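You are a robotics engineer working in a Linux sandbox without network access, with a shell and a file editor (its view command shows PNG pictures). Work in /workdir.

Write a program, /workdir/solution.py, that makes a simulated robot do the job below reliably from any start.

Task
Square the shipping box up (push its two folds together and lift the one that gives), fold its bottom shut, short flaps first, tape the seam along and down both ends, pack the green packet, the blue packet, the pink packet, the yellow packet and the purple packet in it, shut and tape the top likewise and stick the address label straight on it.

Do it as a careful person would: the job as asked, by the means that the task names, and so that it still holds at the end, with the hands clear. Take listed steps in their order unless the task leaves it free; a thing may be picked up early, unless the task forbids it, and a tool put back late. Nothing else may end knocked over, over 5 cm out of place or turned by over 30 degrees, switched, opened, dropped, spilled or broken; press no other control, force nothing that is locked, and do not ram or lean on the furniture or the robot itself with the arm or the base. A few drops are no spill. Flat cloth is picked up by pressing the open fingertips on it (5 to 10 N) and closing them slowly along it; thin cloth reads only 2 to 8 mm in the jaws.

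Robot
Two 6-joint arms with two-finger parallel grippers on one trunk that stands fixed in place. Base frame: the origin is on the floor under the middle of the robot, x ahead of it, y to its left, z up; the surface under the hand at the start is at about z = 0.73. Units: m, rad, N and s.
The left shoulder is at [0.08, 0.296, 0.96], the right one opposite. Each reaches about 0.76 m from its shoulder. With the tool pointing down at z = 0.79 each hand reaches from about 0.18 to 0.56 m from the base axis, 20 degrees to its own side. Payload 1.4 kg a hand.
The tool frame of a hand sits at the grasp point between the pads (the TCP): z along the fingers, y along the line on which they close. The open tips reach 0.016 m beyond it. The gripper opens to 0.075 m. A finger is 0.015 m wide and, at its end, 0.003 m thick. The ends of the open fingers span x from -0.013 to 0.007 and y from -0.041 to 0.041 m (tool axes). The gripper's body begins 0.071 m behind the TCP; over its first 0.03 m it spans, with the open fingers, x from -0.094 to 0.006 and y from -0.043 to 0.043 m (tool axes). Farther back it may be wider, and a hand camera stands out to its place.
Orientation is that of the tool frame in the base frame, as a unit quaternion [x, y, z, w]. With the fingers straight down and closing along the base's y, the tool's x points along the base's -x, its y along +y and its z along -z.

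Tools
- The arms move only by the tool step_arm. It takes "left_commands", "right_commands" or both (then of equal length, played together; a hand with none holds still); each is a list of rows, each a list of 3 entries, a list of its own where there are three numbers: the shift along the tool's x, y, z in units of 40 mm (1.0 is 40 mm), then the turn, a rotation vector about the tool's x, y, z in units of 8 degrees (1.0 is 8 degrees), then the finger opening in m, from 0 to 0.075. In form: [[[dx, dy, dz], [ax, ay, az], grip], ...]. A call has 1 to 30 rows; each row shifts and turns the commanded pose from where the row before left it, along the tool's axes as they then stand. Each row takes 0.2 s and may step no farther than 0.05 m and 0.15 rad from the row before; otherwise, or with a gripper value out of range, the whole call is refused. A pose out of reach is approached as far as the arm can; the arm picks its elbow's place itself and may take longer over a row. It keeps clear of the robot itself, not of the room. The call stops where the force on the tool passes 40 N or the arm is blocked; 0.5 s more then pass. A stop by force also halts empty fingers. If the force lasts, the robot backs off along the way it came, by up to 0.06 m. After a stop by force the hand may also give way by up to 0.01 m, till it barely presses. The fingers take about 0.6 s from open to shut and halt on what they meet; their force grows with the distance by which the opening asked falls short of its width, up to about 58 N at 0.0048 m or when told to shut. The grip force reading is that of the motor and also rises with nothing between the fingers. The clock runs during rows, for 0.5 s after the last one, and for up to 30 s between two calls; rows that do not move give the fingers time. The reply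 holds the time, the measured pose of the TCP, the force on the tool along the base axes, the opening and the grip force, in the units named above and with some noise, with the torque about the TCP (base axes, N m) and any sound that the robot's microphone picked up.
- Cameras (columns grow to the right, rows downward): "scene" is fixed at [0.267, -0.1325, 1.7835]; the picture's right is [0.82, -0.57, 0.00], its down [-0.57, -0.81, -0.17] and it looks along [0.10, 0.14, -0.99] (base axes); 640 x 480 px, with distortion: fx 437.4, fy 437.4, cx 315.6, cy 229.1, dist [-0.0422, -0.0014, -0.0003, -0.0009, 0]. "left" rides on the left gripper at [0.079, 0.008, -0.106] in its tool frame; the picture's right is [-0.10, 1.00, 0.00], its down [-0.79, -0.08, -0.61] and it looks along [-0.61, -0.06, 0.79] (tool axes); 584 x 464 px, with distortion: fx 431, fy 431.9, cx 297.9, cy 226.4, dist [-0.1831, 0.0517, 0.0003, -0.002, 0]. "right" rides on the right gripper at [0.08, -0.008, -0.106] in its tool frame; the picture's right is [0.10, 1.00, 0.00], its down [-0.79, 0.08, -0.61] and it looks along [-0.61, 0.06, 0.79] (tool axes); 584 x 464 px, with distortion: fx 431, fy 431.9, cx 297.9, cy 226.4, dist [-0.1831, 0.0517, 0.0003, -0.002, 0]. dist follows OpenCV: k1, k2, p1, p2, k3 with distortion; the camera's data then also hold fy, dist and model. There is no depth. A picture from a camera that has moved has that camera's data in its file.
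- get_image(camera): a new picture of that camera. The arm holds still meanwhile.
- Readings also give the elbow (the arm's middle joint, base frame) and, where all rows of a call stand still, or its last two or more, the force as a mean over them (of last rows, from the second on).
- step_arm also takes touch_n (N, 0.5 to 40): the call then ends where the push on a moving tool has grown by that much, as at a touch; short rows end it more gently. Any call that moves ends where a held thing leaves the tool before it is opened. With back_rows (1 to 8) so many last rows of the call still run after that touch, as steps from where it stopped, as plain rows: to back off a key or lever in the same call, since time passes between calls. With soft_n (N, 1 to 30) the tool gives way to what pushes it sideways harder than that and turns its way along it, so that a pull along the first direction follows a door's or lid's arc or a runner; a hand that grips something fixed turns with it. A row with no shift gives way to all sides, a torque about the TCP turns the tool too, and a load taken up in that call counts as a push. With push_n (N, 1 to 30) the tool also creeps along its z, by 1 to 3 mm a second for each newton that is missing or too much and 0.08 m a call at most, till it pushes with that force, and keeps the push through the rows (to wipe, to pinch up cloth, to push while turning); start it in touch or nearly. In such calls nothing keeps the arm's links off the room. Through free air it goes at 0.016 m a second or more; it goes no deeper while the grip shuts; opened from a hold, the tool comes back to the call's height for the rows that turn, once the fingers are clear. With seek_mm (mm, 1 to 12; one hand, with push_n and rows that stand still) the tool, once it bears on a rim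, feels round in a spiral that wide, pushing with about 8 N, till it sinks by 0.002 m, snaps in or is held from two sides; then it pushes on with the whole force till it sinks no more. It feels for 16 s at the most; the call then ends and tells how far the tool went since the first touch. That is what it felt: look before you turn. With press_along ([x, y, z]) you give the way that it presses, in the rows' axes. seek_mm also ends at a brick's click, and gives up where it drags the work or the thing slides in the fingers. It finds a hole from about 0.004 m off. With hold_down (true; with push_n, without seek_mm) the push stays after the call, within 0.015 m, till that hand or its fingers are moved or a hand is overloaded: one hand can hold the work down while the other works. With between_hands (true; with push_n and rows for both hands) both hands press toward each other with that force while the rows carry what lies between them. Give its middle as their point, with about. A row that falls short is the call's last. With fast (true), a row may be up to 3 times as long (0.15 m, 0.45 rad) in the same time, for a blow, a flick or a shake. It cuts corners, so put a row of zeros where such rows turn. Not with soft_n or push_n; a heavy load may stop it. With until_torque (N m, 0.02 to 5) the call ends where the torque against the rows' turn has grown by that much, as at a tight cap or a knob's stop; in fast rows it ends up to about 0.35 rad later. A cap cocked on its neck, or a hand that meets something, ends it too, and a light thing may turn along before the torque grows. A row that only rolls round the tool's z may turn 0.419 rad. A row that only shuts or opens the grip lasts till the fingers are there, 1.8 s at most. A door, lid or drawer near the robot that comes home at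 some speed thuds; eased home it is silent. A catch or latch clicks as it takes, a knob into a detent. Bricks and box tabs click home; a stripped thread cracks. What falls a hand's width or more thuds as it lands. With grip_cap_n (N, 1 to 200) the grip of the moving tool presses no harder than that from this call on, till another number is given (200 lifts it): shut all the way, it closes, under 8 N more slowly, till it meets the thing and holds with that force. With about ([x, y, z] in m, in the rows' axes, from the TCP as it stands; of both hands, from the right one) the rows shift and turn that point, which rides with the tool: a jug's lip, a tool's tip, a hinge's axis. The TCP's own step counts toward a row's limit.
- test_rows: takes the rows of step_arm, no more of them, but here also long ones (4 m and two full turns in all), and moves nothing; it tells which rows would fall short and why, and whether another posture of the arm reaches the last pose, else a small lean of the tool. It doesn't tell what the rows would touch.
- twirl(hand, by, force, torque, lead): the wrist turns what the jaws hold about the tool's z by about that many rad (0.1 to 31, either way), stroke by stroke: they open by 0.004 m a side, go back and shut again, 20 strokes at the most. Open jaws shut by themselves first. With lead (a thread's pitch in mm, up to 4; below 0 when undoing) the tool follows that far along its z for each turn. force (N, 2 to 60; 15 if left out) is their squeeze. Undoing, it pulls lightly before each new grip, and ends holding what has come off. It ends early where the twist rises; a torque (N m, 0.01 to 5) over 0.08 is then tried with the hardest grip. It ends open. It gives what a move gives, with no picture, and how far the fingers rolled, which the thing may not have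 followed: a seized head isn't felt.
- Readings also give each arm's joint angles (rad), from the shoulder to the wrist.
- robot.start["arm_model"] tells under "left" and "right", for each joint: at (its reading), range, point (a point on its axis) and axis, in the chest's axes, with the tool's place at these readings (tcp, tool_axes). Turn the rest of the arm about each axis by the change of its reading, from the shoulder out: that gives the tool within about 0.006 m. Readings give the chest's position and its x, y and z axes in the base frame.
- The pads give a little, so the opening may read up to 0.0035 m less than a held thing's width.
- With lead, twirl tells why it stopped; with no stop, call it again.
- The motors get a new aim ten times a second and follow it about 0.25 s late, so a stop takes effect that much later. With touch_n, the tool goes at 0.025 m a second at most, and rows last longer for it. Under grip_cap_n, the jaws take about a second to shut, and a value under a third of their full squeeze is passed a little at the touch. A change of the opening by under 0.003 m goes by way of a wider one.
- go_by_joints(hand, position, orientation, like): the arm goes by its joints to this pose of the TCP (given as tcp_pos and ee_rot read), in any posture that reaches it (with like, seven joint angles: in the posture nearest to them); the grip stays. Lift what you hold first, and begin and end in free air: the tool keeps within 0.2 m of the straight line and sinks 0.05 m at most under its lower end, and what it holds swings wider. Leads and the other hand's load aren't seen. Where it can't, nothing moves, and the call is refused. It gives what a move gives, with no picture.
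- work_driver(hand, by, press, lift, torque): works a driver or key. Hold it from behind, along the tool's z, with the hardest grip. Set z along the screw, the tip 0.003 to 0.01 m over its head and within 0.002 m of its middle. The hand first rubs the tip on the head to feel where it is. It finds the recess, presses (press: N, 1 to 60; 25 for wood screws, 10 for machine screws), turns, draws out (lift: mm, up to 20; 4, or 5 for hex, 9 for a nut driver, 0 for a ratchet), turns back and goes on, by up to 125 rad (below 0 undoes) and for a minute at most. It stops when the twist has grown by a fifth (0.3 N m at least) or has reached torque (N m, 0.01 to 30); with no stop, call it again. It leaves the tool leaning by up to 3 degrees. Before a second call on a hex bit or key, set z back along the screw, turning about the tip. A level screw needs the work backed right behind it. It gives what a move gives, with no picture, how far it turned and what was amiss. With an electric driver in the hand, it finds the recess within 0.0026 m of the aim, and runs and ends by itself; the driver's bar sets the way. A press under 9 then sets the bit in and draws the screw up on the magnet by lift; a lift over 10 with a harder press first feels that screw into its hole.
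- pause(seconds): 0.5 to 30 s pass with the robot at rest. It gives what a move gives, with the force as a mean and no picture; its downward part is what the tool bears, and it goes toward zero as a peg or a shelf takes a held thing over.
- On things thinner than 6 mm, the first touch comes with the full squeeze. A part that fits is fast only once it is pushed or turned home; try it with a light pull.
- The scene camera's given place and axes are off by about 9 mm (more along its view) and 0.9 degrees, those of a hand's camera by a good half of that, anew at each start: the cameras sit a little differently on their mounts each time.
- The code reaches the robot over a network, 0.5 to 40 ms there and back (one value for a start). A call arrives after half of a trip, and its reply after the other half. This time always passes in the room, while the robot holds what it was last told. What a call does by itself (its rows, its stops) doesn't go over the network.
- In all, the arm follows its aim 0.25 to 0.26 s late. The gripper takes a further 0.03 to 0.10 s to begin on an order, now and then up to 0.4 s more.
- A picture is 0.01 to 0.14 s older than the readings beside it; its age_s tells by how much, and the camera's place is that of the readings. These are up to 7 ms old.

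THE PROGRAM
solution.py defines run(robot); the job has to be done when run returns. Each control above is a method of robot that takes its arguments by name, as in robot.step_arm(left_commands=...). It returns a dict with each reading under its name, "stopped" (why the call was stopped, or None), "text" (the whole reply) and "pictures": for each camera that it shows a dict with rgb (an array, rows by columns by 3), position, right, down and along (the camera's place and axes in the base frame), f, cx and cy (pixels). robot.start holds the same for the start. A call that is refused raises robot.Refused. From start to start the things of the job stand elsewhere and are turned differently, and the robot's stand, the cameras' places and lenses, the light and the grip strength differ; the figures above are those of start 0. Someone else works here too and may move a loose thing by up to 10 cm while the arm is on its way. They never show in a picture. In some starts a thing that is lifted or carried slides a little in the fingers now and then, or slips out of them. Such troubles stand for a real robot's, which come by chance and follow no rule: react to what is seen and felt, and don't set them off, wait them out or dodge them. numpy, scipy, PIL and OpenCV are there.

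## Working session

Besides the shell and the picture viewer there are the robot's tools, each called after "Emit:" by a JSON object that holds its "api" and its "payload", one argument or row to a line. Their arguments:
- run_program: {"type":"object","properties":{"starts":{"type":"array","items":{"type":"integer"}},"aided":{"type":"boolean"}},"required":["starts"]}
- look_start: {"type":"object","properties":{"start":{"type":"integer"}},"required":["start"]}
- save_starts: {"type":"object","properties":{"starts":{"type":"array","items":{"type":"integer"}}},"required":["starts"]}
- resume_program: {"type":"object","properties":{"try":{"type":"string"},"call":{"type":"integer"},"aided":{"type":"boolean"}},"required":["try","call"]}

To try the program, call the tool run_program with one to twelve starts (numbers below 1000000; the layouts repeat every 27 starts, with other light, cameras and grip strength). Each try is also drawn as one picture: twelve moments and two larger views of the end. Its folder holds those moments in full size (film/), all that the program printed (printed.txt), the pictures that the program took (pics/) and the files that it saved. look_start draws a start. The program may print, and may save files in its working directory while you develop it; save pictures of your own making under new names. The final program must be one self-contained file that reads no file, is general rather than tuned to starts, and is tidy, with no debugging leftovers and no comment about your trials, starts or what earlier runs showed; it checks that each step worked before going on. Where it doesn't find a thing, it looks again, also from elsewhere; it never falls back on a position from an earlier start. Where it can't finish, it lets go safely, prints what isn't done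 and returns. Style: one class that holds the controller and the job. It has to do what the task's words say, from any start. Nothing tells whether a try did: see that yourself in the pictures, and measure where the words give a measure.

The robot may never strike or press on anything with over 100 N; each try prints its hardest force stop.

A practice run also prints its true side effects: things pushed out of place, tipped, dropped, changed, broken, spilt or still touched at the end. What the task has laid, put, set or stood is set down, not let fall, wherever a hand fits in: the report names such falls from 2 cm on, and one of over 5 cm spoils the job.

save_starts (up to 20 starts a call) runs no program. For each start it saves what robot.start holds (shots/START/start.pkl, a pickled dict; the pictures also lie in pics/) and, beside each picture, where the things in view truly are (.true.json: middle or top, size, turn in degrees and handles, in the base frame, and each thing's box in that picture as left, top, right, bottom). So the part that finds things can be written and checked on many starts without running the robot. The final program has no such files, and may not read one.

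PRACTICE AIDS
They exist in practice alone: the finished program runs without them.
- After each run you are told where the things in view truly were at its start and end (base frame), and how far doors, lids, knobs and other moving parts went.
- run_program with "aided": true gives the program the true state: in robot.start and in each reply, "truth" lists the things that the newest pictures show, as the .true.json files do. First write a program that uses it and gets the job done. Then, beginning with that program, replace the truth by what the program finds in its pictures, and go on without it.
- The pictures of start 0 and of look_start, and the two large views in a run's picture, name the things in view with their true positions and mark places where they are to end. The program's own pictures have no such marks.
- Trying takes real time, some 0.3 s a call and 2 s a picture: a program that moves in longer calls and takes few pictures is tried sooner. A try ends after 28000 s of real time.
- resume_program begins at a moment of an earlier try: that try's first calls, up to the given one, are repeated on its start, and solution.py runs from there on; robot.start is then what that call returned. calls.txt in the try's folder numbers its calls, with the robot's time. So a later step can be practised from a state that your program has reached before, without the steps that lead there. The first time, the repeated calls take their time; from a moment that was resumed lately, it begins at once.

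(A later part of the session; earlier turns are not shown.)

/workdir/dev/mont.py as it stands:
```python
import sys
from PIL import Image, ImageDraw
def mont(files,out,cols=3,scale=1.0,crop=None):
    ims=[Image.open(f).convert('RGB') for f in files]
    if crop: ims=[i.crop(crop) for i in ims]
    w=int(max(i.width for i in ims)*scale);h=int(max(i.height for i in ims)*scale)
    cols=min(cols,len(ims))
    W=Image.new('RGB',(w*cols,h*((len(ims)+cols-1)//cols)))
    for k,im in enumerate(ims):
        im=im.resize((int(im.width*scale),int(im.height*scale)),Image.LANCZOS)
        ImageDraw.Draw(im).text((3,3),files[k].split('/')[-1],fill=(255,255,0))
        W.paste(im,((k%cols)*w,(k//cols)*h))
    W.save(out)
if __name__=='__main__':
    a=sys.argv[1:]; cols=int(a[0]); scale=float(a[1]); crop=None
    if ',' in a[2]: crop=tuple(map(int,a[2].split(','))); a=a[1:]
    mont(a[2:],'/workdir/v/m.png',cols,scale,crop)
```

```bash
cd /workdir; cut -c1-230 runs/037_start9/log.txt | grep -v "^  " | sed -n '/MARK stood/,$p'; python3 dev/mont.py 3 0.8 $(ls runs/037_start9/film/*.png | tail -7 | head -6); ls runs/037_start9/film
```

```text
#42 MARK stood
#42 short 1.0538319367237594 [ 92.1102  55.4309 -47.6292 200.      19.8096   7.8843] 1.3796837042025347 [-117.8592   60.        7.0031 -176.5197   22.8885    6.4907]
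#43 93.8 |l [0.382 0.308 0.978] e[ 0.3  1.1 -1.1] 0.6d F[ 0.2 -0.8 -0.3] g0.0/42  
#44 96.9 |r [ 0.366 -0.012  0.982] e[ 1.9 -1.2  0.9] 0.4d F[-0.2  1.1 -0.6] g0.2/45  
#45 99.1 |l [0.384 0.239 0.966] e[1.3 3.7 2.7] 1.0d F[ 1.3 -4.9 -6.1] g0.0/42 |r [0.367 0.054 0.966] e[ 3.  -5.4  1.8] 0.7d F[ 0.1  5.3 -5.3] g0.2/44  
#45 BOX [0.379 0.148 0.866] a [0.1 1.  0. ] h [ 0. -0. -1.] skew 95.0 [[45, 43, -2, -2], [0, 0, 0, 0]] err 0.6
#46 101.3 |l [0.383 0.22  0.918] e[-1.7  2.4 -2.3] 0.7d F[ 0.2  0.1 -4.8] g0.0/42 |r [0.368 0.077 0.921] e[ 3.5 -1.4  0.9] 0.8d F[-0.4  0.1 -4.5] g0.2/45  
#46 BOX [0.38  0.149 0.866] a [ 0.09  1.   -0.  ] h [-0. -0. -1.] skew 92.1 [[104, 101, -2, -2], [0, 0, 0, 0]] err 0.6
#47 103.4 |l [0.387 0.236 0.881] e[-2.3  2.8 -2.8] 0.9d F[ 0.1  2.7 -1.7] g0.0/43 |r [0.364 0.059 0.882] e[ 0.3 -3.  -0.6] 0.6d F[-0.1 -2.6 -2.9] g0.2/45  
#47 BOX [0.379 0.149 0.866] a [ 0.09  1.   -0.  ] h [ 0. -0. -1.] skew 92.1 [[147, 147, -2, -2], [0, 0, 0, 0]] err 0.7
#48 116.0  
#48 BOX [0.38  0.149 0.866] a [ 0.09  1.   -0.  ] h [ 0. -0. -1.] skew 92.1 [[147, 151, -1, -2], [0, 0, 0, 0]] err 0.7
#49 118.9 |l [0.381 0.236 0.963] e[-0.8  0.8 -1. ] 0.3d F[ 0.  -0.   0.7] g0.0/42 |r [0.364 0.059 0.962] e[-0.6 -0.8 -2.6] 0.3d F[-0.1 -0.4  0.7] g0.2/45  
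#49 BOX [0.38  0.149 0.866] a [ 0.09  1.   -0.  ] h [-0. -0. -1.] skew 92.1 [[90, 91, -1, -2], [0, 0, 0, 0]] err 0.7
#50 121.7 |l [0.268 0.397 1.073] e[-1.6  0.1  1.4] 0.5d F[-0.1  0.1 -0.2] g0.0/42  
#51 BOX [0.38  0.149 0.866] a [ 0.09  1.   -0.  ] h [-0. -0. -1.] skew 92.1 [[90, 91, -1, -2], [0, 0, 0, 1]] err 0.7
#51 MARK short
#51 steer right 1.5 [ -0.0139 -45.5221]
#52 125.4 |r [0.288 0.128 1.041] e[ 0.6 -2.3  2.2] 0.3d F[ 0.   0.7 -0.3] g39.7/0  
#53 126.8 |r [0.289 0.128 0.995] e[ 0.2 -2.2  1.3] 0.6d F[-0.2  0.3 -0.6] g39.7/0  
#54 128.3 |r [0.289 0.127 0.995] e[ 0.6 -2.5  1.4] 0.5d F[-0.1  0.5 -0.9] g2.3/60  
#55 131.4 |r [0.327 0.131 0.994] e[-0.9  1.9  0.8] 0.7d F[-0.  -0.6  0.1] g2.3/60  
#56 133.2 |r [0.328 0.13  0.995] e[0.1 1.4 1.9] 0.7d F[-0.2 -0.6  0.1] g39.3/0  
#57 134.3 |r [0.327 0.129 1.038] e[-0.1 -0.8 -0.6] 0.2d F[-0.3 -0.4  0.3] g39.3/0  
#58 BOX [0.393 0.063 0.866] a [ 0.9   0.43 -0.  ] h [-0.  0. -1.] skew 92.0 [[90, 91, -1, -2], [0, 0, 0, 1]] err 0.8
#58 MARK yawed
#58 long 1.1716499232857267 [124.01    60.     -30.6714 105.95    58.7403 -19.9105] 1.1072930083196095 [ 0.0734 49.7776 48.8294]
#59 137.6 |r [0.465 0.003 1.036] e[-0.5 -1.2  1.3] 0.4d F[-0.3 -0.  -0.7] g75.0/0  
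#60 140.1 |l [0.399 0.209 0.982] e[ 0.2  4.5 -1.7] 1.4d F[-0.1 -0.3 -0.3] g0.0/42  
#61 142.5 |l [0.43  0.151 0.972] e[3.3 2.9 2. ] 1.1d F[ 2.6 -5.7 -4.9] g0.0/42 |r [0.454 0.029 0.985] e[  6.3 -13.7   1.5] 3.3d F[-1.8  7.  -4.1] g75.0/0  
#61 BOX [0.4   0.054 0.866] a [ 0.87  0.49 -0.  ] h [-0.  0. -1.] skew 87.8 [[90, 91, 33, 18], [0, 0, -1, 1]] err 0.6
#62 144.0 |l [0.439 0.129 0.928] e[2.6 1.2 1. ] 0.9d F[-0.1 -0.7 -7.1] g0.0/42 |r [0.447 0.044 0.977] e[ 1.3 -2.2 -4.1] 1.8d F[-3.2  3.6 -1.4] g75.0/0  
#62 BOX [0.388 0.075 0.865] a [ 0.87  0.48 -0.  ] h [ 0.01 -0.01 -1.  ] skew 88.2 [[90, 91, 90, 13], [0, 0, 14, 1]] err 0.6
#63 145.8 |l [0.439 0.131 0.927] e[2.4 3.1 0.2] 0.3d F[ 1.  -2.1 -7.7] g0.0/42 |r [0.449 0.049 0.945] e[ 15.3 -23.7  11.8] 6.7d F[  1.1   7.4 -12.4] g75.0/0  
#63 BOX [0.385 0.081 0.864] a [0.87 0.49 0.  ] h [ 0.01 -0.02 -1.  ] skew 88.2 [[90, 91, 90, 12], [0, 0, 17, 1]] err 0.6
#64 147.5 |l [0.429 0.141 0.945] e[ 3.1 -0.9  8.2] 1.9d F[ 0.3 -0.4 -1.8] g0.0/42 |r [0.448 0.049 0.943] e[ 14.5 -23.5  10.4] 6.9d F[  1.1   7.1 -18. ] g75.0/0  
#64 BOX [0.385 0.081 0.864] a [0.87 0.49 0.  ] h [ 0.01 -0.02 -1.  ] skew 88.2 [[90, 91, 77, 13], [0, 0, 17, -2]] err 0.7
#65 BOX [0.385 0.081 0.864] a [0.87 0.49 0.  ] h [ 0.01 -0.02 -1.  ] skew 88.2 [[90, 91, 77, 13], [0, 0, 17, -2]] err 0.7
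#65 MARK long
#65 Traceback (most recent call last):
AssertionError

#65 MARK end
00_65s.png
01_65s.png
02_74s.png
03_79s.png
04_86s.png
05_94s.png
06_99s.png
07_122s.png
08_128s.png
09_134s.png
10_148s.png
11_148s.png
```

View /workdir/runs/037_start9/film.png

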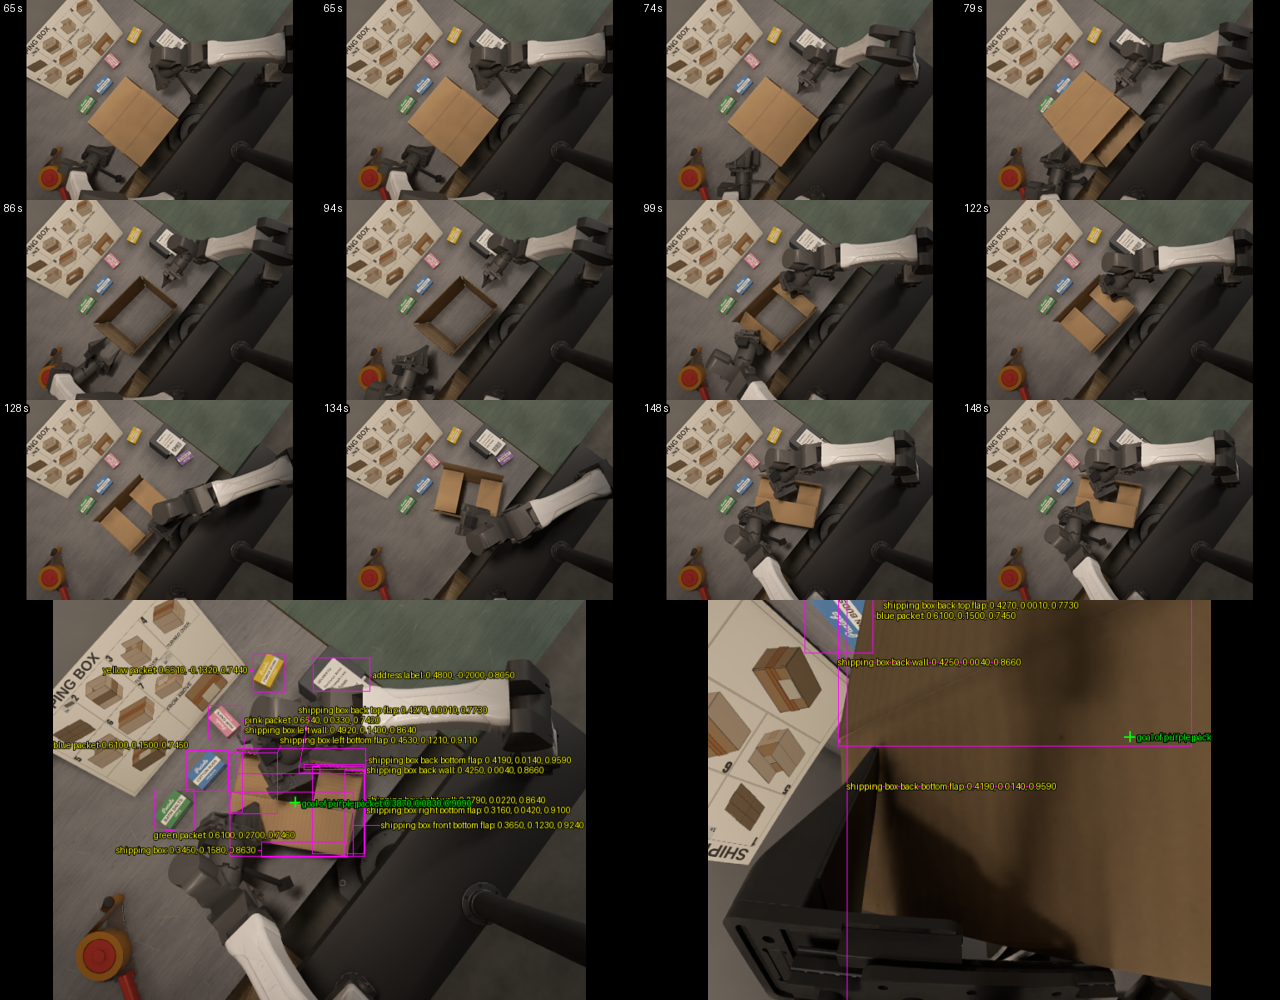

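```bash
cd /workdir && wc -l src/*.py dev/*.py && cat src/00_head.py src/10_arm.py
```

```text
   119 src/00_head.py
   105 src/10_arm.py
   112 src/20_move.py
   143 src/25_room.py
   185 src/30_calib.py
    18 src/40_box.py
    82 src/45_square.py
    82 src/50_turn.py
    87 src/55_flaps.py
    90 src/60_gun.py
    17 src/65_tape.py
    60 dev/ba.py
    42 dev/ba2.py
    49 dev/core.py
    29 dev/dry.py
     3 dev/e1.py
    11 dev/e10.py
    26 dev/e11.py
    31 dev/e12.py
    45 dev/e13.py
    39 dev/e14.py
    23 dev/e2.py
    13 dev/e3.py
    37 dev/e4.py
     8 dev/e5.py
    18 dev/e6.py
    19 dev/e7.py
     9 dev/e8.py
     4 dev/e9.py
    19 dev/e_cal.py
    45 dev/fitk.py
   137 dev/harness.py
    45 dev/kin.py
   121 dev/lib.py
    23 dev/mk.py
    14 dev/mkcal.py
    17 dev/mont.py
    27 dev/plot.py
    44 dev/t_anchor.py
    25 dev/t_cal.py
    27 dev/t_fit2.py
    17 dev/t_fric.py
    33 dev/t_poses.py
    29 dev/t_tape.py
    15 dev/t_tape2.py
  2144 total
"""Square up, tape, pack, close and label a shipping box with two soft six-joint arms."""
from collections import namedtuple
from functools import lru_cache, partial

import cv2
import numpy as np
from scipy.spatial.distance import cdist
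from scipy.spatial.transform import Rotation

HANDS = ("left", "right")
SIDE = {"left": 1.0, "right": -1.0}
OTHER = {"left": "right", "right": "left"}
JOINTS = [0, 1, 3, 4, 5, 6]
X, Y, Z = np.eye(3)
OPEN = 0.075
TABLE = 0.73
ARM_ROOT, SHOULDER = np.array([0.06, 0.3, 0.0]), 0.02  # the left arm's upright axis from the chest; the shoulder from it
LINKS = np.array([[0.0, 0.0, 0.264], [-0.06, 0.0, 0.245], [0.0, 0.0, 0.074]])  # of an arm that points straight up
WRIST_TO_TCP = np.array([0.044, 0.0, 0.1662])
STIFFNESS = np.array([80.0, 80.0, 80.0, 10.0, 10.0, 10.0])  # N m per rad
MOST_STRAIN = 0.5  # rad by which the aim may be turned beyond the hand
FRICTION = np.array([0.005, 0.012, 0.0125, 0.009, 0.008, 0.007])  # rad by which a joint trails its aim

# Postures (joint readings, the same for both arms): out of the way, and a tour that shows every joint's offset.
PARK = np.array([-0.45, -0.5, 1.9, 1.1, 1.57, 0.0])
TOUR = np.array([[0.0, -0.5, 1.9, 1.2, 1.5, -1.7], [0.7, -0.1, 2.4, 0.1, 2.2, -1.7], [0.9, 0.7, 1.2, 1.1, 2.3, -1.8],
                 [0.7, 0.7, 1.1, 0.9, 1.4, -1.3], [-0.1, 0.7, 1.4, 1.2, 0.8, -0.1], [0.4, 0.0, 2.3, 0.0, 0.8, 1.8],
                 [-0.1, 0.5, 1.4, 1.4, 0.8, 1.8], [0.9, 0.5, 1.1, 1.3, 1.8, 1.6], [0.3, 0.0, 1.7, 1.3, 1.5, 0.3]])

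# A waypoint: the TCP, the tool's axes, the opening (None keeps it) and the force (and torque) to push with.
Way = namedtuple("Way", "place rot opening push", defaults=(None, (0.0, 0.0, 0.0)))

# The outcome of a search: how roomy the best route is, the route, its joint readings and its parameters.
Choice = namedtuple("Choice", "score route path values")

# The box. Its axes run along the seam, from the front wall to the back wall, and from the bottom to the top.
# Walls are in the order left, right, front, back; flaps[0] are the bottom's angles (0 open, 90 shut), flaps[1] the top's.
Box = namedtuple("Box", "centre rot skew flaps")
LENGTH, WIDTH, CARD, FLAP = 0.24, 0.17, 0.0035, 0.086
HALF_HEIGHT = np.array([0.047, 0.047, 0.0505, 0.0505])

# The tape gun lying on its side: x to its nose, z up, from the middle of its outline.
ROLLER, ROLLER_RADIUS = np.array([0.139, -0.051, 0.0]), 0.012
ROLL, ROLL_RADIUS = np.array([0.035, 0.008, 0.0]), 0.054
HANDLE = np.array([-0.055, -0.0175, -0.019])  # where the fingertips go
BACKWARD_LEAN = 8.0
TAIL = 0.055  # how far the tape goes down the end walls
GUN_MASS, GUN_BALANCE, GUN_HEIGHT = 0.47, np.array([-0.01, -0.005, 0.0]), 0.029
GUN_PARTS = [((-0.093, -0.017, 0.0), (0.062, 0.012, 0.016)), ((0.035, 0.008, 0.0), (0.054, 0.054, 0.029)),
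             ((0.115, -0.03, 0.0), (0.038, 0.033, 0.029))]

# Solid things are blocks: a centre, axes and half sizes.
FIXED = [(np.array([0.5, 0.0, TABLE - 0.5]), np.eye(3), np.array([2.0, 2.0, 0.5])),
         (np.array([0.055, 0.0, 0.85]), np.eye(3), np.array([0.115, 0.41, 0.04]))]
BERTH = 0.016  # the room that moving parts want around them


class Setback(Exception):
    """A step can't be done as things stand."""


def unit(v):
    v = np.asarray(v, float)
    return v / np.sqrt(v @ v)


def turn(vector):
    """Rotation matrix of a rotation vector."""
    return cv2.Rodrigues(np.asarray(vector, float))[0]


def spun(axis, angles):
    """Rotation matrices about the x, y or z axis (0, 1, 2)."""
    out, i, k = np.zeros(np.shape(angles) + (3, 3)), (axis + 1) % 3, (axis + 2) % 3
    cos, sin = np.cos(angles), np.sin(angles)
    out[..., axis, axis], out[..., i, i], out[..., k, k], out[..., k, i], out[..., i, k] = 1, cos, cos, sin, -sin
    return out


def about(axis, degrees):
    return turn(unit(axis) * np.radians(degrees))


def turn_of(matrix):
    """Rotation vector of a rotation matrix."""
    return Rotation.from_matrix(matrix).as_rotvec()


def axes(z, y):
    """Tool axes with the fingers along z, closing as nearly as possible along y."""
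    z = unit(z)
    y = unit(y - z * np.dot(y, z))
    return np.array([cross(y, z), y, z]).T


def leaning(forward, leftward, spin=0.0):
    """Tool axes with the fingers down, leaning toward +x and +y and spun about the vertical by so many degrees."""
    return axes([np.tan(np.radians(forward)), np.tan(np.radians(leftward)), -1], about(Z, spin) @ Y)


def heading(v):
    return np.degrees(np.arctan2(v[1], v[0]))


def touch(point, rot, opening=None, push=(0.0, 0.0, 0.0)):
    """The waypoint that brings the fingertips to a point."""
    return Way(point - rot[:, 2] * 0.015, rot, opening, np.array(push, float))


def skew(v):
    out = np.zeros(v.shape[:-1] + (3, 3))
    out[..., 2, 1], out[..., 0, 2], out[..., 1, 0] = v[..., 0], v[..., 1], v[..., 2]
    return out - np.swapaxes(out, -1, -2)


def cross(a, b):
    return a[..., [1, 2, 0]] * b[..., [2, 0, 1]] - a[..., [2, 0, 1]] * b[..., [1, 2, 0]]


class BoxPacker:
    """Controller and job. Poses are true poses in a frame level with the table; joints are as the motors read them."""

    def __init__(self, robot):
        self.robot = robot
        self.state = robot.start
        self.base = (np.array(self.state["chest axes"]).T, np.array(self.state["chest position"]))
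        self.low, self.high = np.array(self.state["arm_model"]["left"]["range"])[JOINTS].T
        self.low[2] = 0.4  # short of the straight elbow
        self.offset = {hand: np.zeros(6) for hand in HANDS}
        self.aim = {hand: self.joints(hand) for hand in HANDS}
        self.goal = dict(self.aim)
        self.lead = {hand: np.zeros(6) for hand in HANDS}
        self.push = {hand: np.zeros(6) for hand in HANDS}
        self.grip = dict.fromkeys(HANDS, OPEN)
        self.load = dict.fromkeys(HANDS)
        self.cargo = {hand: np.zeros((0, 5)) for hand in HANDS}
        self.adrift = set()
        self.random = np.random.default_rng(0)
        self.box, self.things = None, {}
        self.mount, self.lens = {}, {}
        for name, picture in self.state["pictures"].items():
            place = np.array(picture["position"])
            rot = Rotation.from_matrix(np.column_stack([picture[k] for k in ("right", "down", "along")])).as_matrix()
            if name in HANDS:
                tcp, tool = self.forward(name, self.joints(name))[:2]
                place, rot = tool.T @ (place - tcp), tool.T @ rot
            self.mount[name] = (place, rot)
            self.lens[name] = (np.array([[picture["f"], 0, picture["cx"]], [0, picture["fy"], picture["cy"]], [0, 0, 1]]),
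                               np.array(picture["dist"], float))

    # ---------------------------------------------------------------- kinematics (for one posture or a stack)

    def forward(self, hand, q):
        """TCP, tool axes, and a point and the direction of each joint's axis."""
        side, (chest, origin) = SIDE[hand], self.base
        plane = chest @ spun(2, -side * q[..., 0])
        links = plane[..., None, :, :] @ spun(1, np.cumsum(q[..., 1:4], -1))
        tool = links[..., 2, :, :] @ spun(0, side * (np.pi / 2 - q[..., 4])) @ spun(2, -side * q[..., 5])
        points, spins = np.zeros(q.shape + (3,)), np.empty(q.shape + (3,))
        points[..., 0, :] = origin + chest @ (ARM_ROOT * [1, side, 1])
        points[..., 1, :] = plane[..., 0] * SHOULDER
        points[..., 2:5, :] = (links @ LINKS[:, :, None])[..., 0]
        points = np.cumsum(points, -2)
        spins[..., 0, :], spins[..., 1:4, :] = -side * chest[:, 2], plane[..., None, :, 1]
        spins[..., 4, :], spins[..., 5, :] = -side * links[..., 2, :, 0], -side * tool[..., 2]
        return points[..., 5, :] + tool @ WRIST_TO_TCP, tool, points, spins

    def sag(self, hand, q):
        """How far the links lie from the motors' readings under their own weight and the load."""
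        tcp, rot, points, spins = self.forward(hand, q)
        mass, centre = self.load[hand] or (0.0, np.zeros(3))
        masses = np.array([0.0, 1.3, 0.9, 0.45, 0.35, 0.75 + mass])
        last = tcp + rot @ (0.75 * np.array([-0.035, 0, -0.095]) + mass * centre) / masses[5]
        centres = np.concatenate([(points[..., :5, :] + points[..., 1:, :]) / 2, last[..., None, :]], -2)
        beyond = np.triu(np.ones((6, 6))) * masses
        lever = beyond @ centres - beyond.sum(1)[:, None] * points
        torque = 9.81 * (spins[..., 1] * lever[..., 0] - spins[..., 0] * lever[..., 1]) * [0, 1, 1, 1, 1, 1]
        return np.radians(torque * [0, 0.04, 0.04, 0.25, 0.25, 0.25] + 0.15 * np.tanh(torque / 0.05))

    def true_joints(self, hand, q):
        return q + self.offset[hand] + self.sag(hand, q)

    def pose_at(self, hand, q):
        return self.forward(hand, self.true_joints(hand, q))[:2]

    def joints(self, hand):
        return np.array(self.state[hand + "_joint angles"])[JOINTS]

    def pose(self, hand):
        """Where the hand truly is."""
        return self.pose_at(hand, self.joints(hand))

    def target(self, hand):
        """Where the hand was last sent."""
        return self.pose_at(hand, self.goal[hand])

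    def inverse(self, hand, place, rot):
        """Elbow-up joint readings for a pose; they leave their range the more, the farther it is out of reach."""
        side, (chest, origin) = SIDE[hand], self.base
        wrist = (place - rot @ WRIST_TO_TCP - origin) @ chest - ARM_ROOT * [1, side, 1]
        yaw = np.arctan2(wrist[..., 1], wrist[..., 0])
        tool = spun(2, -yaw) @ chest.T @ rot
        pitch = np.arctan2(-tool[..., 2, 2], tool[..., 0, 2]) + np.pi / 2
        out = np.hypot(wrist[..., 0], wrist[..., 1]) - SHOULDER - LINKS[2, 2] * np.sin(pitch)
        up = wrist[..., 2] - LINKS[2, 2] * np.cos(pitch)
        upper, fore = np.linalg.norm(LINKS[:2], axis=1)
        stretch = (out ** 2 + up ** 2 - upper ** 2 - fore ** 2) / (2 * upper * fore)
        bend = np.arccos(np.clip(stretch, -1, 1)) - np.maximum(stretch - 1, 0)
        shoulder = np.arctan2(out, up) - np.arctan2(fore * np.sin(bend), upper + fore * np.cos(bend))
        elbow = bend - np.arctan2(LINKS[1, 0], LINKS[1, 2])
        q = np.stack([-side * yaw, shoulder, elbow, pitch - shoulder - elbow, np.arccos(np.clip(-side * tool[..., 1, 2], -1, 1)),
                      -side * np.arctan2(tool[..., 1, 0], tool[..., 1, 1])], -1)
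        return q - self.offset[hand] - self.sag(hand, q)

    def slack(self, q):
        """How far the joints are from the nearest end of their range."""
        return np.minimum(q - self.low, self.high - q).min()

    def posture(self, hand, place, rot):
        q = self.inverse(hand, place, rot)
        if self.slack(q) < 0.03:
            raise Setback("a pose is out of the %s arm's reach" % hand)
        return q
```

```bash
cd /workdir && cat src/20_move.py src/25_room.py
```

```text
    # ---------------------------------------------------------------- motion

    def wrench_map(self, hand, q):
        """Joint torques per force and torque at the TCP, and the wrench that bears the hand's load."""
        tcp, rot, points, spins = self.forward(hand, q + self.offset[hand])
        mass, centre = self.load[hand] or (0.0, np.zeros(3))
        weight = 9.81 * mass * Z
        return np.hstack([cross(spins, tcp - points), spins]), np.r_[weight, cross(rot @ centre, weight)]

    def effort(self, hand, arm=np.zeros(3)):
        """The force with which the hand pushes, so far from the TCP, from how far its joints trail their aim."""
        q = self.joints(hand)
        jac, load = self.wrench_map(hand, q)
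        torque = STIFFNESS * (self.aim[hand] - q - 0.7 * self.lead[hand]) - jac @ load
        trust = 1 / (STIFFNESS * FRICTION)
        return np.linalg.lstsq((jac[:, :3] + jac[:, 3:] @ skew(arm)) * trust[:, None], torque * trust, rcond=None)[0]

    def send(self, tracks, **options):
        """Play tracks (hand -> a row each of joints, opening and push). False if the robot stopped early."""
        count = max(len(track) for track in tracks.values())
        for first in range(0, count, 30):
            commands = {}
            for hand, track in tracks.items():
                place, rot = self.forward(hand, self.aim[hand])[:2]
                rows = []
                for i in range(first, min(count, first + 30)):
                    q, self.grip[hand], self.push[hand] = track[min(i, len(track) - 1)]
                    self.lead[hand] = np.clip(self.lead[hand] + 4 * (q - self.goal[hand]), -FRICTION, FRICTION)
                    jac, load = self.wrench_map(hand, q)
                    strain = jac @ (self.push[hand] + load) / STIFFNESS
                    strain *= min(1.0, MOST_STRAIN / (np.linalg.norm(jac[:, 3:].T @ strain) + 1e-9))
                    aim = np.clip(q + self.lead[hand] + strain, self.low + 0.02, self.high - 0.02)
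                    while True:
                        new_place, new_rot = self.forward(hand, aim)[:2]
                        shift, twist = rot.T @ (new_place - place), turn_of(rot.T @ new_rot)
                        if np.linalg.norm(shift) < 0.049 and np.linalg.norm(twist) < 0.148:
                            break
                        aim = aim + 0.15 * (self.aim[hand] - aim)
                    self.goal[hand], self.aim[hand] = q, aim
                    rows.append([(shift / 0.04).tolist(), (np.degrees(twist) / 8).tolist(), float(self.grip[hand])])
                    place, rot = new_place, new_rot
                commands[hand + "_commands"] = rows
            self.state = self.robot.step_arm(**commands, **options)
            if self.state["stopped"] or "out of reach" in self.state["text"]:
                for hand in tracks:
                    self.goal[hand], self.aim[hand] = self.joints(hand), self.joints(hand)
                    self.lead[hand], self.push[hand] = np.zeros(6), np.zeros(6)
                self.adrift |= set(tracks)
                return False
        return True

    def resync(self):
        """After a stop the robot's aim is known only roughly. In free air, set it anew."""
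        for hand in sorted(self.adrift):
            place, rot = self.forward(hand, self.aim[hand])[:2]
            back = np.array(self.state["chest axes"]).T @ self.base[0].T
            place = self.state["chest position"] + back @ (place - self.base[1])
            try:
                self.state = self.robot.go_by_joints(hand=hand, position=place.tolist(),
                                                     orientation=Rotation.from_matrix(back @ rot).as_quat().tolist(),
                                                     like=self.state[hand + "_joint angles"])
                self.adrift.discard(hand)
            except self.robot.Refused:
                pass

    @staticmethod
    def rows_between(a, b, speed):
        """How many rows it takes from one pose to another."""
        return max(np.linalg.norm(b[0] - a[0]) / min(0.042, speed * 0.2),
                   np.linalg.norm(turn_of(a[1].T @ b[1])) / min(0.13, speed * 0.8 + 0.03))

    def swing(self, speed=0.2, **paths):
        """Go through joint readings, or lists of them, on straight lines in joint space."""
        self.resync()
        tracks = {}
        for hand, path in paths.items():
            here, rows = self.goal[hand], []
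            for there in np.reshape(path, (-1, 6)):
                shares = np.linspace(0, 1, 13)
                poses = [self.forward(hand, here + (there - here) * share) for share in shares]
                clock = np.cumsum([0] + [self.rows_between(a, b, speed) + 1e-6 for a, b in zip(poses, poses[1:])])
                rows += [here + (there - here) * np.interp(t, clock, shares) for t in np.linspace(0, clock[-1], int(clock[-1]) + 2)[1:]]
                rows.append(there)
                here = there
            tracks[hand] = [(q, self.grip[hand], np.zeros(6)) for q in rows[:-1]]
        return self.send(tracks)

    def move(self, speed=0.1, wait=0, options=None, **routes):
        """Move one hand or both on straight lines through a waypoint or a list of them."""
        routes = {hand: route if isinstance(route, list) else [route] for hand, route in routes.items()}
        here = {hand: Way(*self.target(hand), self.grip[hand], self.push[hand]) for hand in routes}
        tracks = {hand: [] for hand in routes}
        for k in range(max(len(route) for route in routes.values())):
            there, count = {}, 1
            for hand, route in routes.items():
                way = Way(*route[min(k, len(route) - 1)])
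                there[hand] = way._replace(opening=here[hand].opening if way.opening is None else way.opening,
                                           push=np.r_[way.push, np.zeros(3)][:6])
                count = max(count, self.rows_between(here[hand], way, speed),
                            np.linalg.norm((there[hand].push - here[hand].push)[:3]) / (1 + 10 * speed))
            for hand in routes:
                a, b = here[hand], there[hand]
                twist = turn_of(a.rot.T @ b.rot)
                tracks[hand] += [(self.posture(hand, a.place + (b.place - a.place) * share, a.rot @ turn(twist * share)),
                                  b.opening, a.push + (b.push - a.push) * share)
                                 for share in np.linspace(0, 1, int(np.ceil(count)) + 1)[1:]]
            here = there
        return self.send({hand: track + track[-1:] * wait for hand, track in tracks.items()}, **(options or {}))

    def fingers(self, wait=3, options=None, **openings):
        return self.send({hand: [(self.goal[hand], opening, self.push[hand])] * wait for hand, opening in openings.items()},
                         **(options or {}))

    # ---------------------------------------------------------------- clearance

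    @staticmethod
    @lru_cache(maxsize=None)
    def hand_shape(opening):
        """Balls on a gripper and its camera, in the tool frame: x, y, z, radius and the room that each wants at work."""
        points = []
        for z in (0.015, 0.005, -0.005, -0.02, -0.04, -0.055):
            back = np.interp(-z, [-0.015, 0, 0.02, 0.04, 0.055], [0.006, 0.019, 0.038, 0.06, 0.092])
            thick = np.interp(-z, [-0.015, 0, 0.02, 0.04, 0.055], [0.002, 0.005, 0.012, 0.022, 0.028])
            points += [(x, s * (opening / 2 + y), z) for x in np.linspace(0.005, -back, 2 + int(back / 0.025))
                       for s in (1, -1) for y in (0, thick)]
        wide = max(0.047, opening / 2 + 0.028)
        points += [(x, y, z) for x in np.linspace(0.006, -0.094, 5) for y in np.linspace(-wide, wide, 5) for z in (-0.064, -0.09)]
        points += [(x, y, z) for x in (0.06, 0.08, 0.1) for y in (-0.025, 0, 0.025) for z in (-0.1, -0.122, -0.145)]
        balls = [(*point, 0.0) for point in points] + [(x, 0, -0.125, 0.01) for x in (0.0, 0.02, 0.04)]
        balls = np.array(balls + [(-0.045, 0, z, 0.032) for z in (-0.11, -0.13, -0.15, -0.17, -0.2)])
        return np.c_[balls, np.minimum(BERTH, 0.17 * (0.008 - balls[:, 2]))]

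    def body(self, hand, q, opening=None):
        """The balls of an arm, its gripper and its cargo in the base frame."""
        tcp, rot, points, _ = self.forward(hand, q + self.offset[hand])
        balls = np.vstack([self.hand_shape(round(self.grip[hand] if opening is None else opening, 3)), self.cargo[hand]])
        balls[:, :3] = tcp + balls[:, :3] @ rot.T
        shares = np.linspace(0.25, 1, 6)[:, None]
        links = np.vstack([points[1] + (points[2] - points[1]) * shares[2:], points[2] + (points[3] - points[2]) * shares, points[4]])
        return np.vstack([balls, np.c_[links, np.full((len(links), 2), [0.04, BERTH])]])

    def blocks(self, box=None, but=()):
        """Everything solid, stacked; the box may be given in another state."""
        found = FIXED + [block for name, blocks in self.things.items() if name not in but for block in blocks]
        if "box" not in but and (box or self.box):
            found = found + self.panels(box or self.box)
        return tuple(np.array(part) for part in zip(*found))

    @staticmethod
    def gaps(points, blocks):
        """Signed distance of each point from the nearest block."""
        centres, rots, halves = blocks
        beyond = np.abs((points - centres[:, None]) @ rots) - halves[:, None]
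        return (np.sqrt((np.maximum(beyond, 0) ** 2).sum(-1)) + np.minimum(beyond.max(-1), 0)).min(0)

    def room(self, balls, blocks, other=None, at_work=True):
        """The least share of its wanted room that any ball has, from blocks and from the other arm's balls."""
        want = balls[:, 4] if at_work else np.full(len(balls), BERTH)
        share = ((self.gaps(balls[:, :3], blocks) - balls[:, 3])[want > 0] / want[want > 0]).min()
        if other is not None:
            share = min(share, ((cdist(balls[:, :3], other[:, :3]) - other[:, 3]).min(1) - balls[:, 3]).min() / (2 * BERTH))
        return share

    def rate(self, hand, route, scenes, others, floor):
        """How much room a route leaves, to things and to the joints' ends, and its joint readings."""
        path = self.inverse(hand, np.array([way.place for way in route]), np.array([way.rot for way in route]))
        score = min(1.5, self.slack(path) / 0.12)
        for k in self.random.permutation(len(route)):
            if score <= floor:
                break
            score = min(score, self.room(self.body(hand, path[k], route[k].opening), scenes[k], others[k]))
        return score, path

    def choose(self, hand, make, low, high, scenes=None, others=None, first=None, tries=300, enough=1.0):
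        """Search between low and high for the parameters from which make() builds the roomiest route."""
        low, high = np.array(low, float), np.array(high, float)
        best = []
        for i in range(tries):
            if i == 0:
                guess = (low + high) / 2 if first is None else np.array(first, float)
            elif i < tries / 4:
                guess = self.random.uniform(low, high)
            else:
                parent = best[self.random.integers(len(best) if i < 0.75 * tries else 1)].values
                guess = np.clip(parent + (high - low) * self.random.normal(0, 0.15 - 0.13 * i / tries, len(low)), low, high)
            route = make(*guess)
            scenes = scenes or [self.blocks()] * len(route)
            score, path = self.rate(hand, route, scenes, others or [None] * len(route), best[4].score if i > 4 else -np.inf)
            best = sorted(best + [Choice(score, route, path, guess)], key=lambda choice: -choice.score)[:5]
            if score >= enough:
                break
        return best[0]

    def travel(self, hand, goal, opening=None, speed=0.2, but=()):
        """Go to joint readings through free air, round whatever is in the way."""
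        scene, other = self.blocks(but=but), self.body(OTHER[hand], self.goal[OTHER[hand]])
        openings = {self.grip[hand], self.grip[hand] if opening is None else opening}
        reach = np.array([1.0, 1.0, 0.9, 0.6, 0.5, 0.3])

        def room(q):
            return min(self.room(self.body(hand, q, gap), scene, other, False) for gap in openings)

        def nearby(q, spread):
            return np.clip(q + self.random.normal(0, spread, 6) / reach, self.low + 0.1, self.high - 0.1)

        def back_out(q):
            branch = [q]
            while room(branch[-1]) < 1.5 and len(branch) < 12:
                branch.append(max([branch[-1]] + [nearby(branch[-1], 0.012) for _ in range(25)], key=room))
            return branch

        trees = [[back_out(q)] for q in (self.goal[hand], goal)]
        marks = np.array(trees[0][0] + trees[1][0])
        tight = np.array([room(q) for q in marks]) - 0.15

        def free(a, b):
            count = int(np.linalg.norm((b - a) * reach) / 0.03) + 1
            for share in self.random.permutation(count) + 1:
                q = a + (b - a) * share / count
                if room(q) < min(1.5, (tight + 5 * np.linalg.norm((marks - q) * reach, axis=1)).min()):
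                    return False
            return True

        def length(path):
            return np.linalg.norm(np.diff(path, axis=0) * reach, axis=1).sum()

        path = trees[0][0] + trees[1][0][::-1] if free(trees[0][0][-1], trees[1][0][-1]) else None
        for i in range(3000):
            if path:
                break
            grown, far = trees[i % 2], trees[1 - i % 2]
            centre = grown[self.random.integers(len(grown))][-1] if i % 3 else (grown[0][-1] + far[0][-1]) / 2
            q = nearby(centre, self.random.uniform(0.03, 0.4))
            branch = min(grown, key=lambda branch: length([branch[-1], q]))
            if free(branch[-1], q):
                grown.append(branch + [q])
                meet = min(far, key=lambda branch: length([branch[-1], q]))
                if free(q, meet[-1]):
                    path = (grown[-1] + meet[::-1])[::1 if i % 2 == 0 else -1]
        if not path:
            raise Setback("no free way for the %s arm" % hand)
        for i in range(30 + 5 * len(path)):
            if len(path) == 2:
                break
            k = self.random.integers(1, len(path) - 1)
            between = path[k - 1] + (path[k + 1] - path[k - 1]) * self.random.uniform()
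            moved = path[k] + (between - path[k]) * self.random.uniform(0.1, 0.7) * (self.random.uniform(size=6) < 0.6)
            if free(path[k - 1], path[k + 1]):
                del path[k]
            elif length([path[k - 1], moved, path[k + 1]]) < length(path[k - 1:k + 2]) and free(path[k - 1], moved) \
                    and free(moved, path[k + 1]):
                path[k] = moved
        if opening is not None:
            self.grip[hand] = opening
        return self.swing(speed, **{hand: path[1:]})
```

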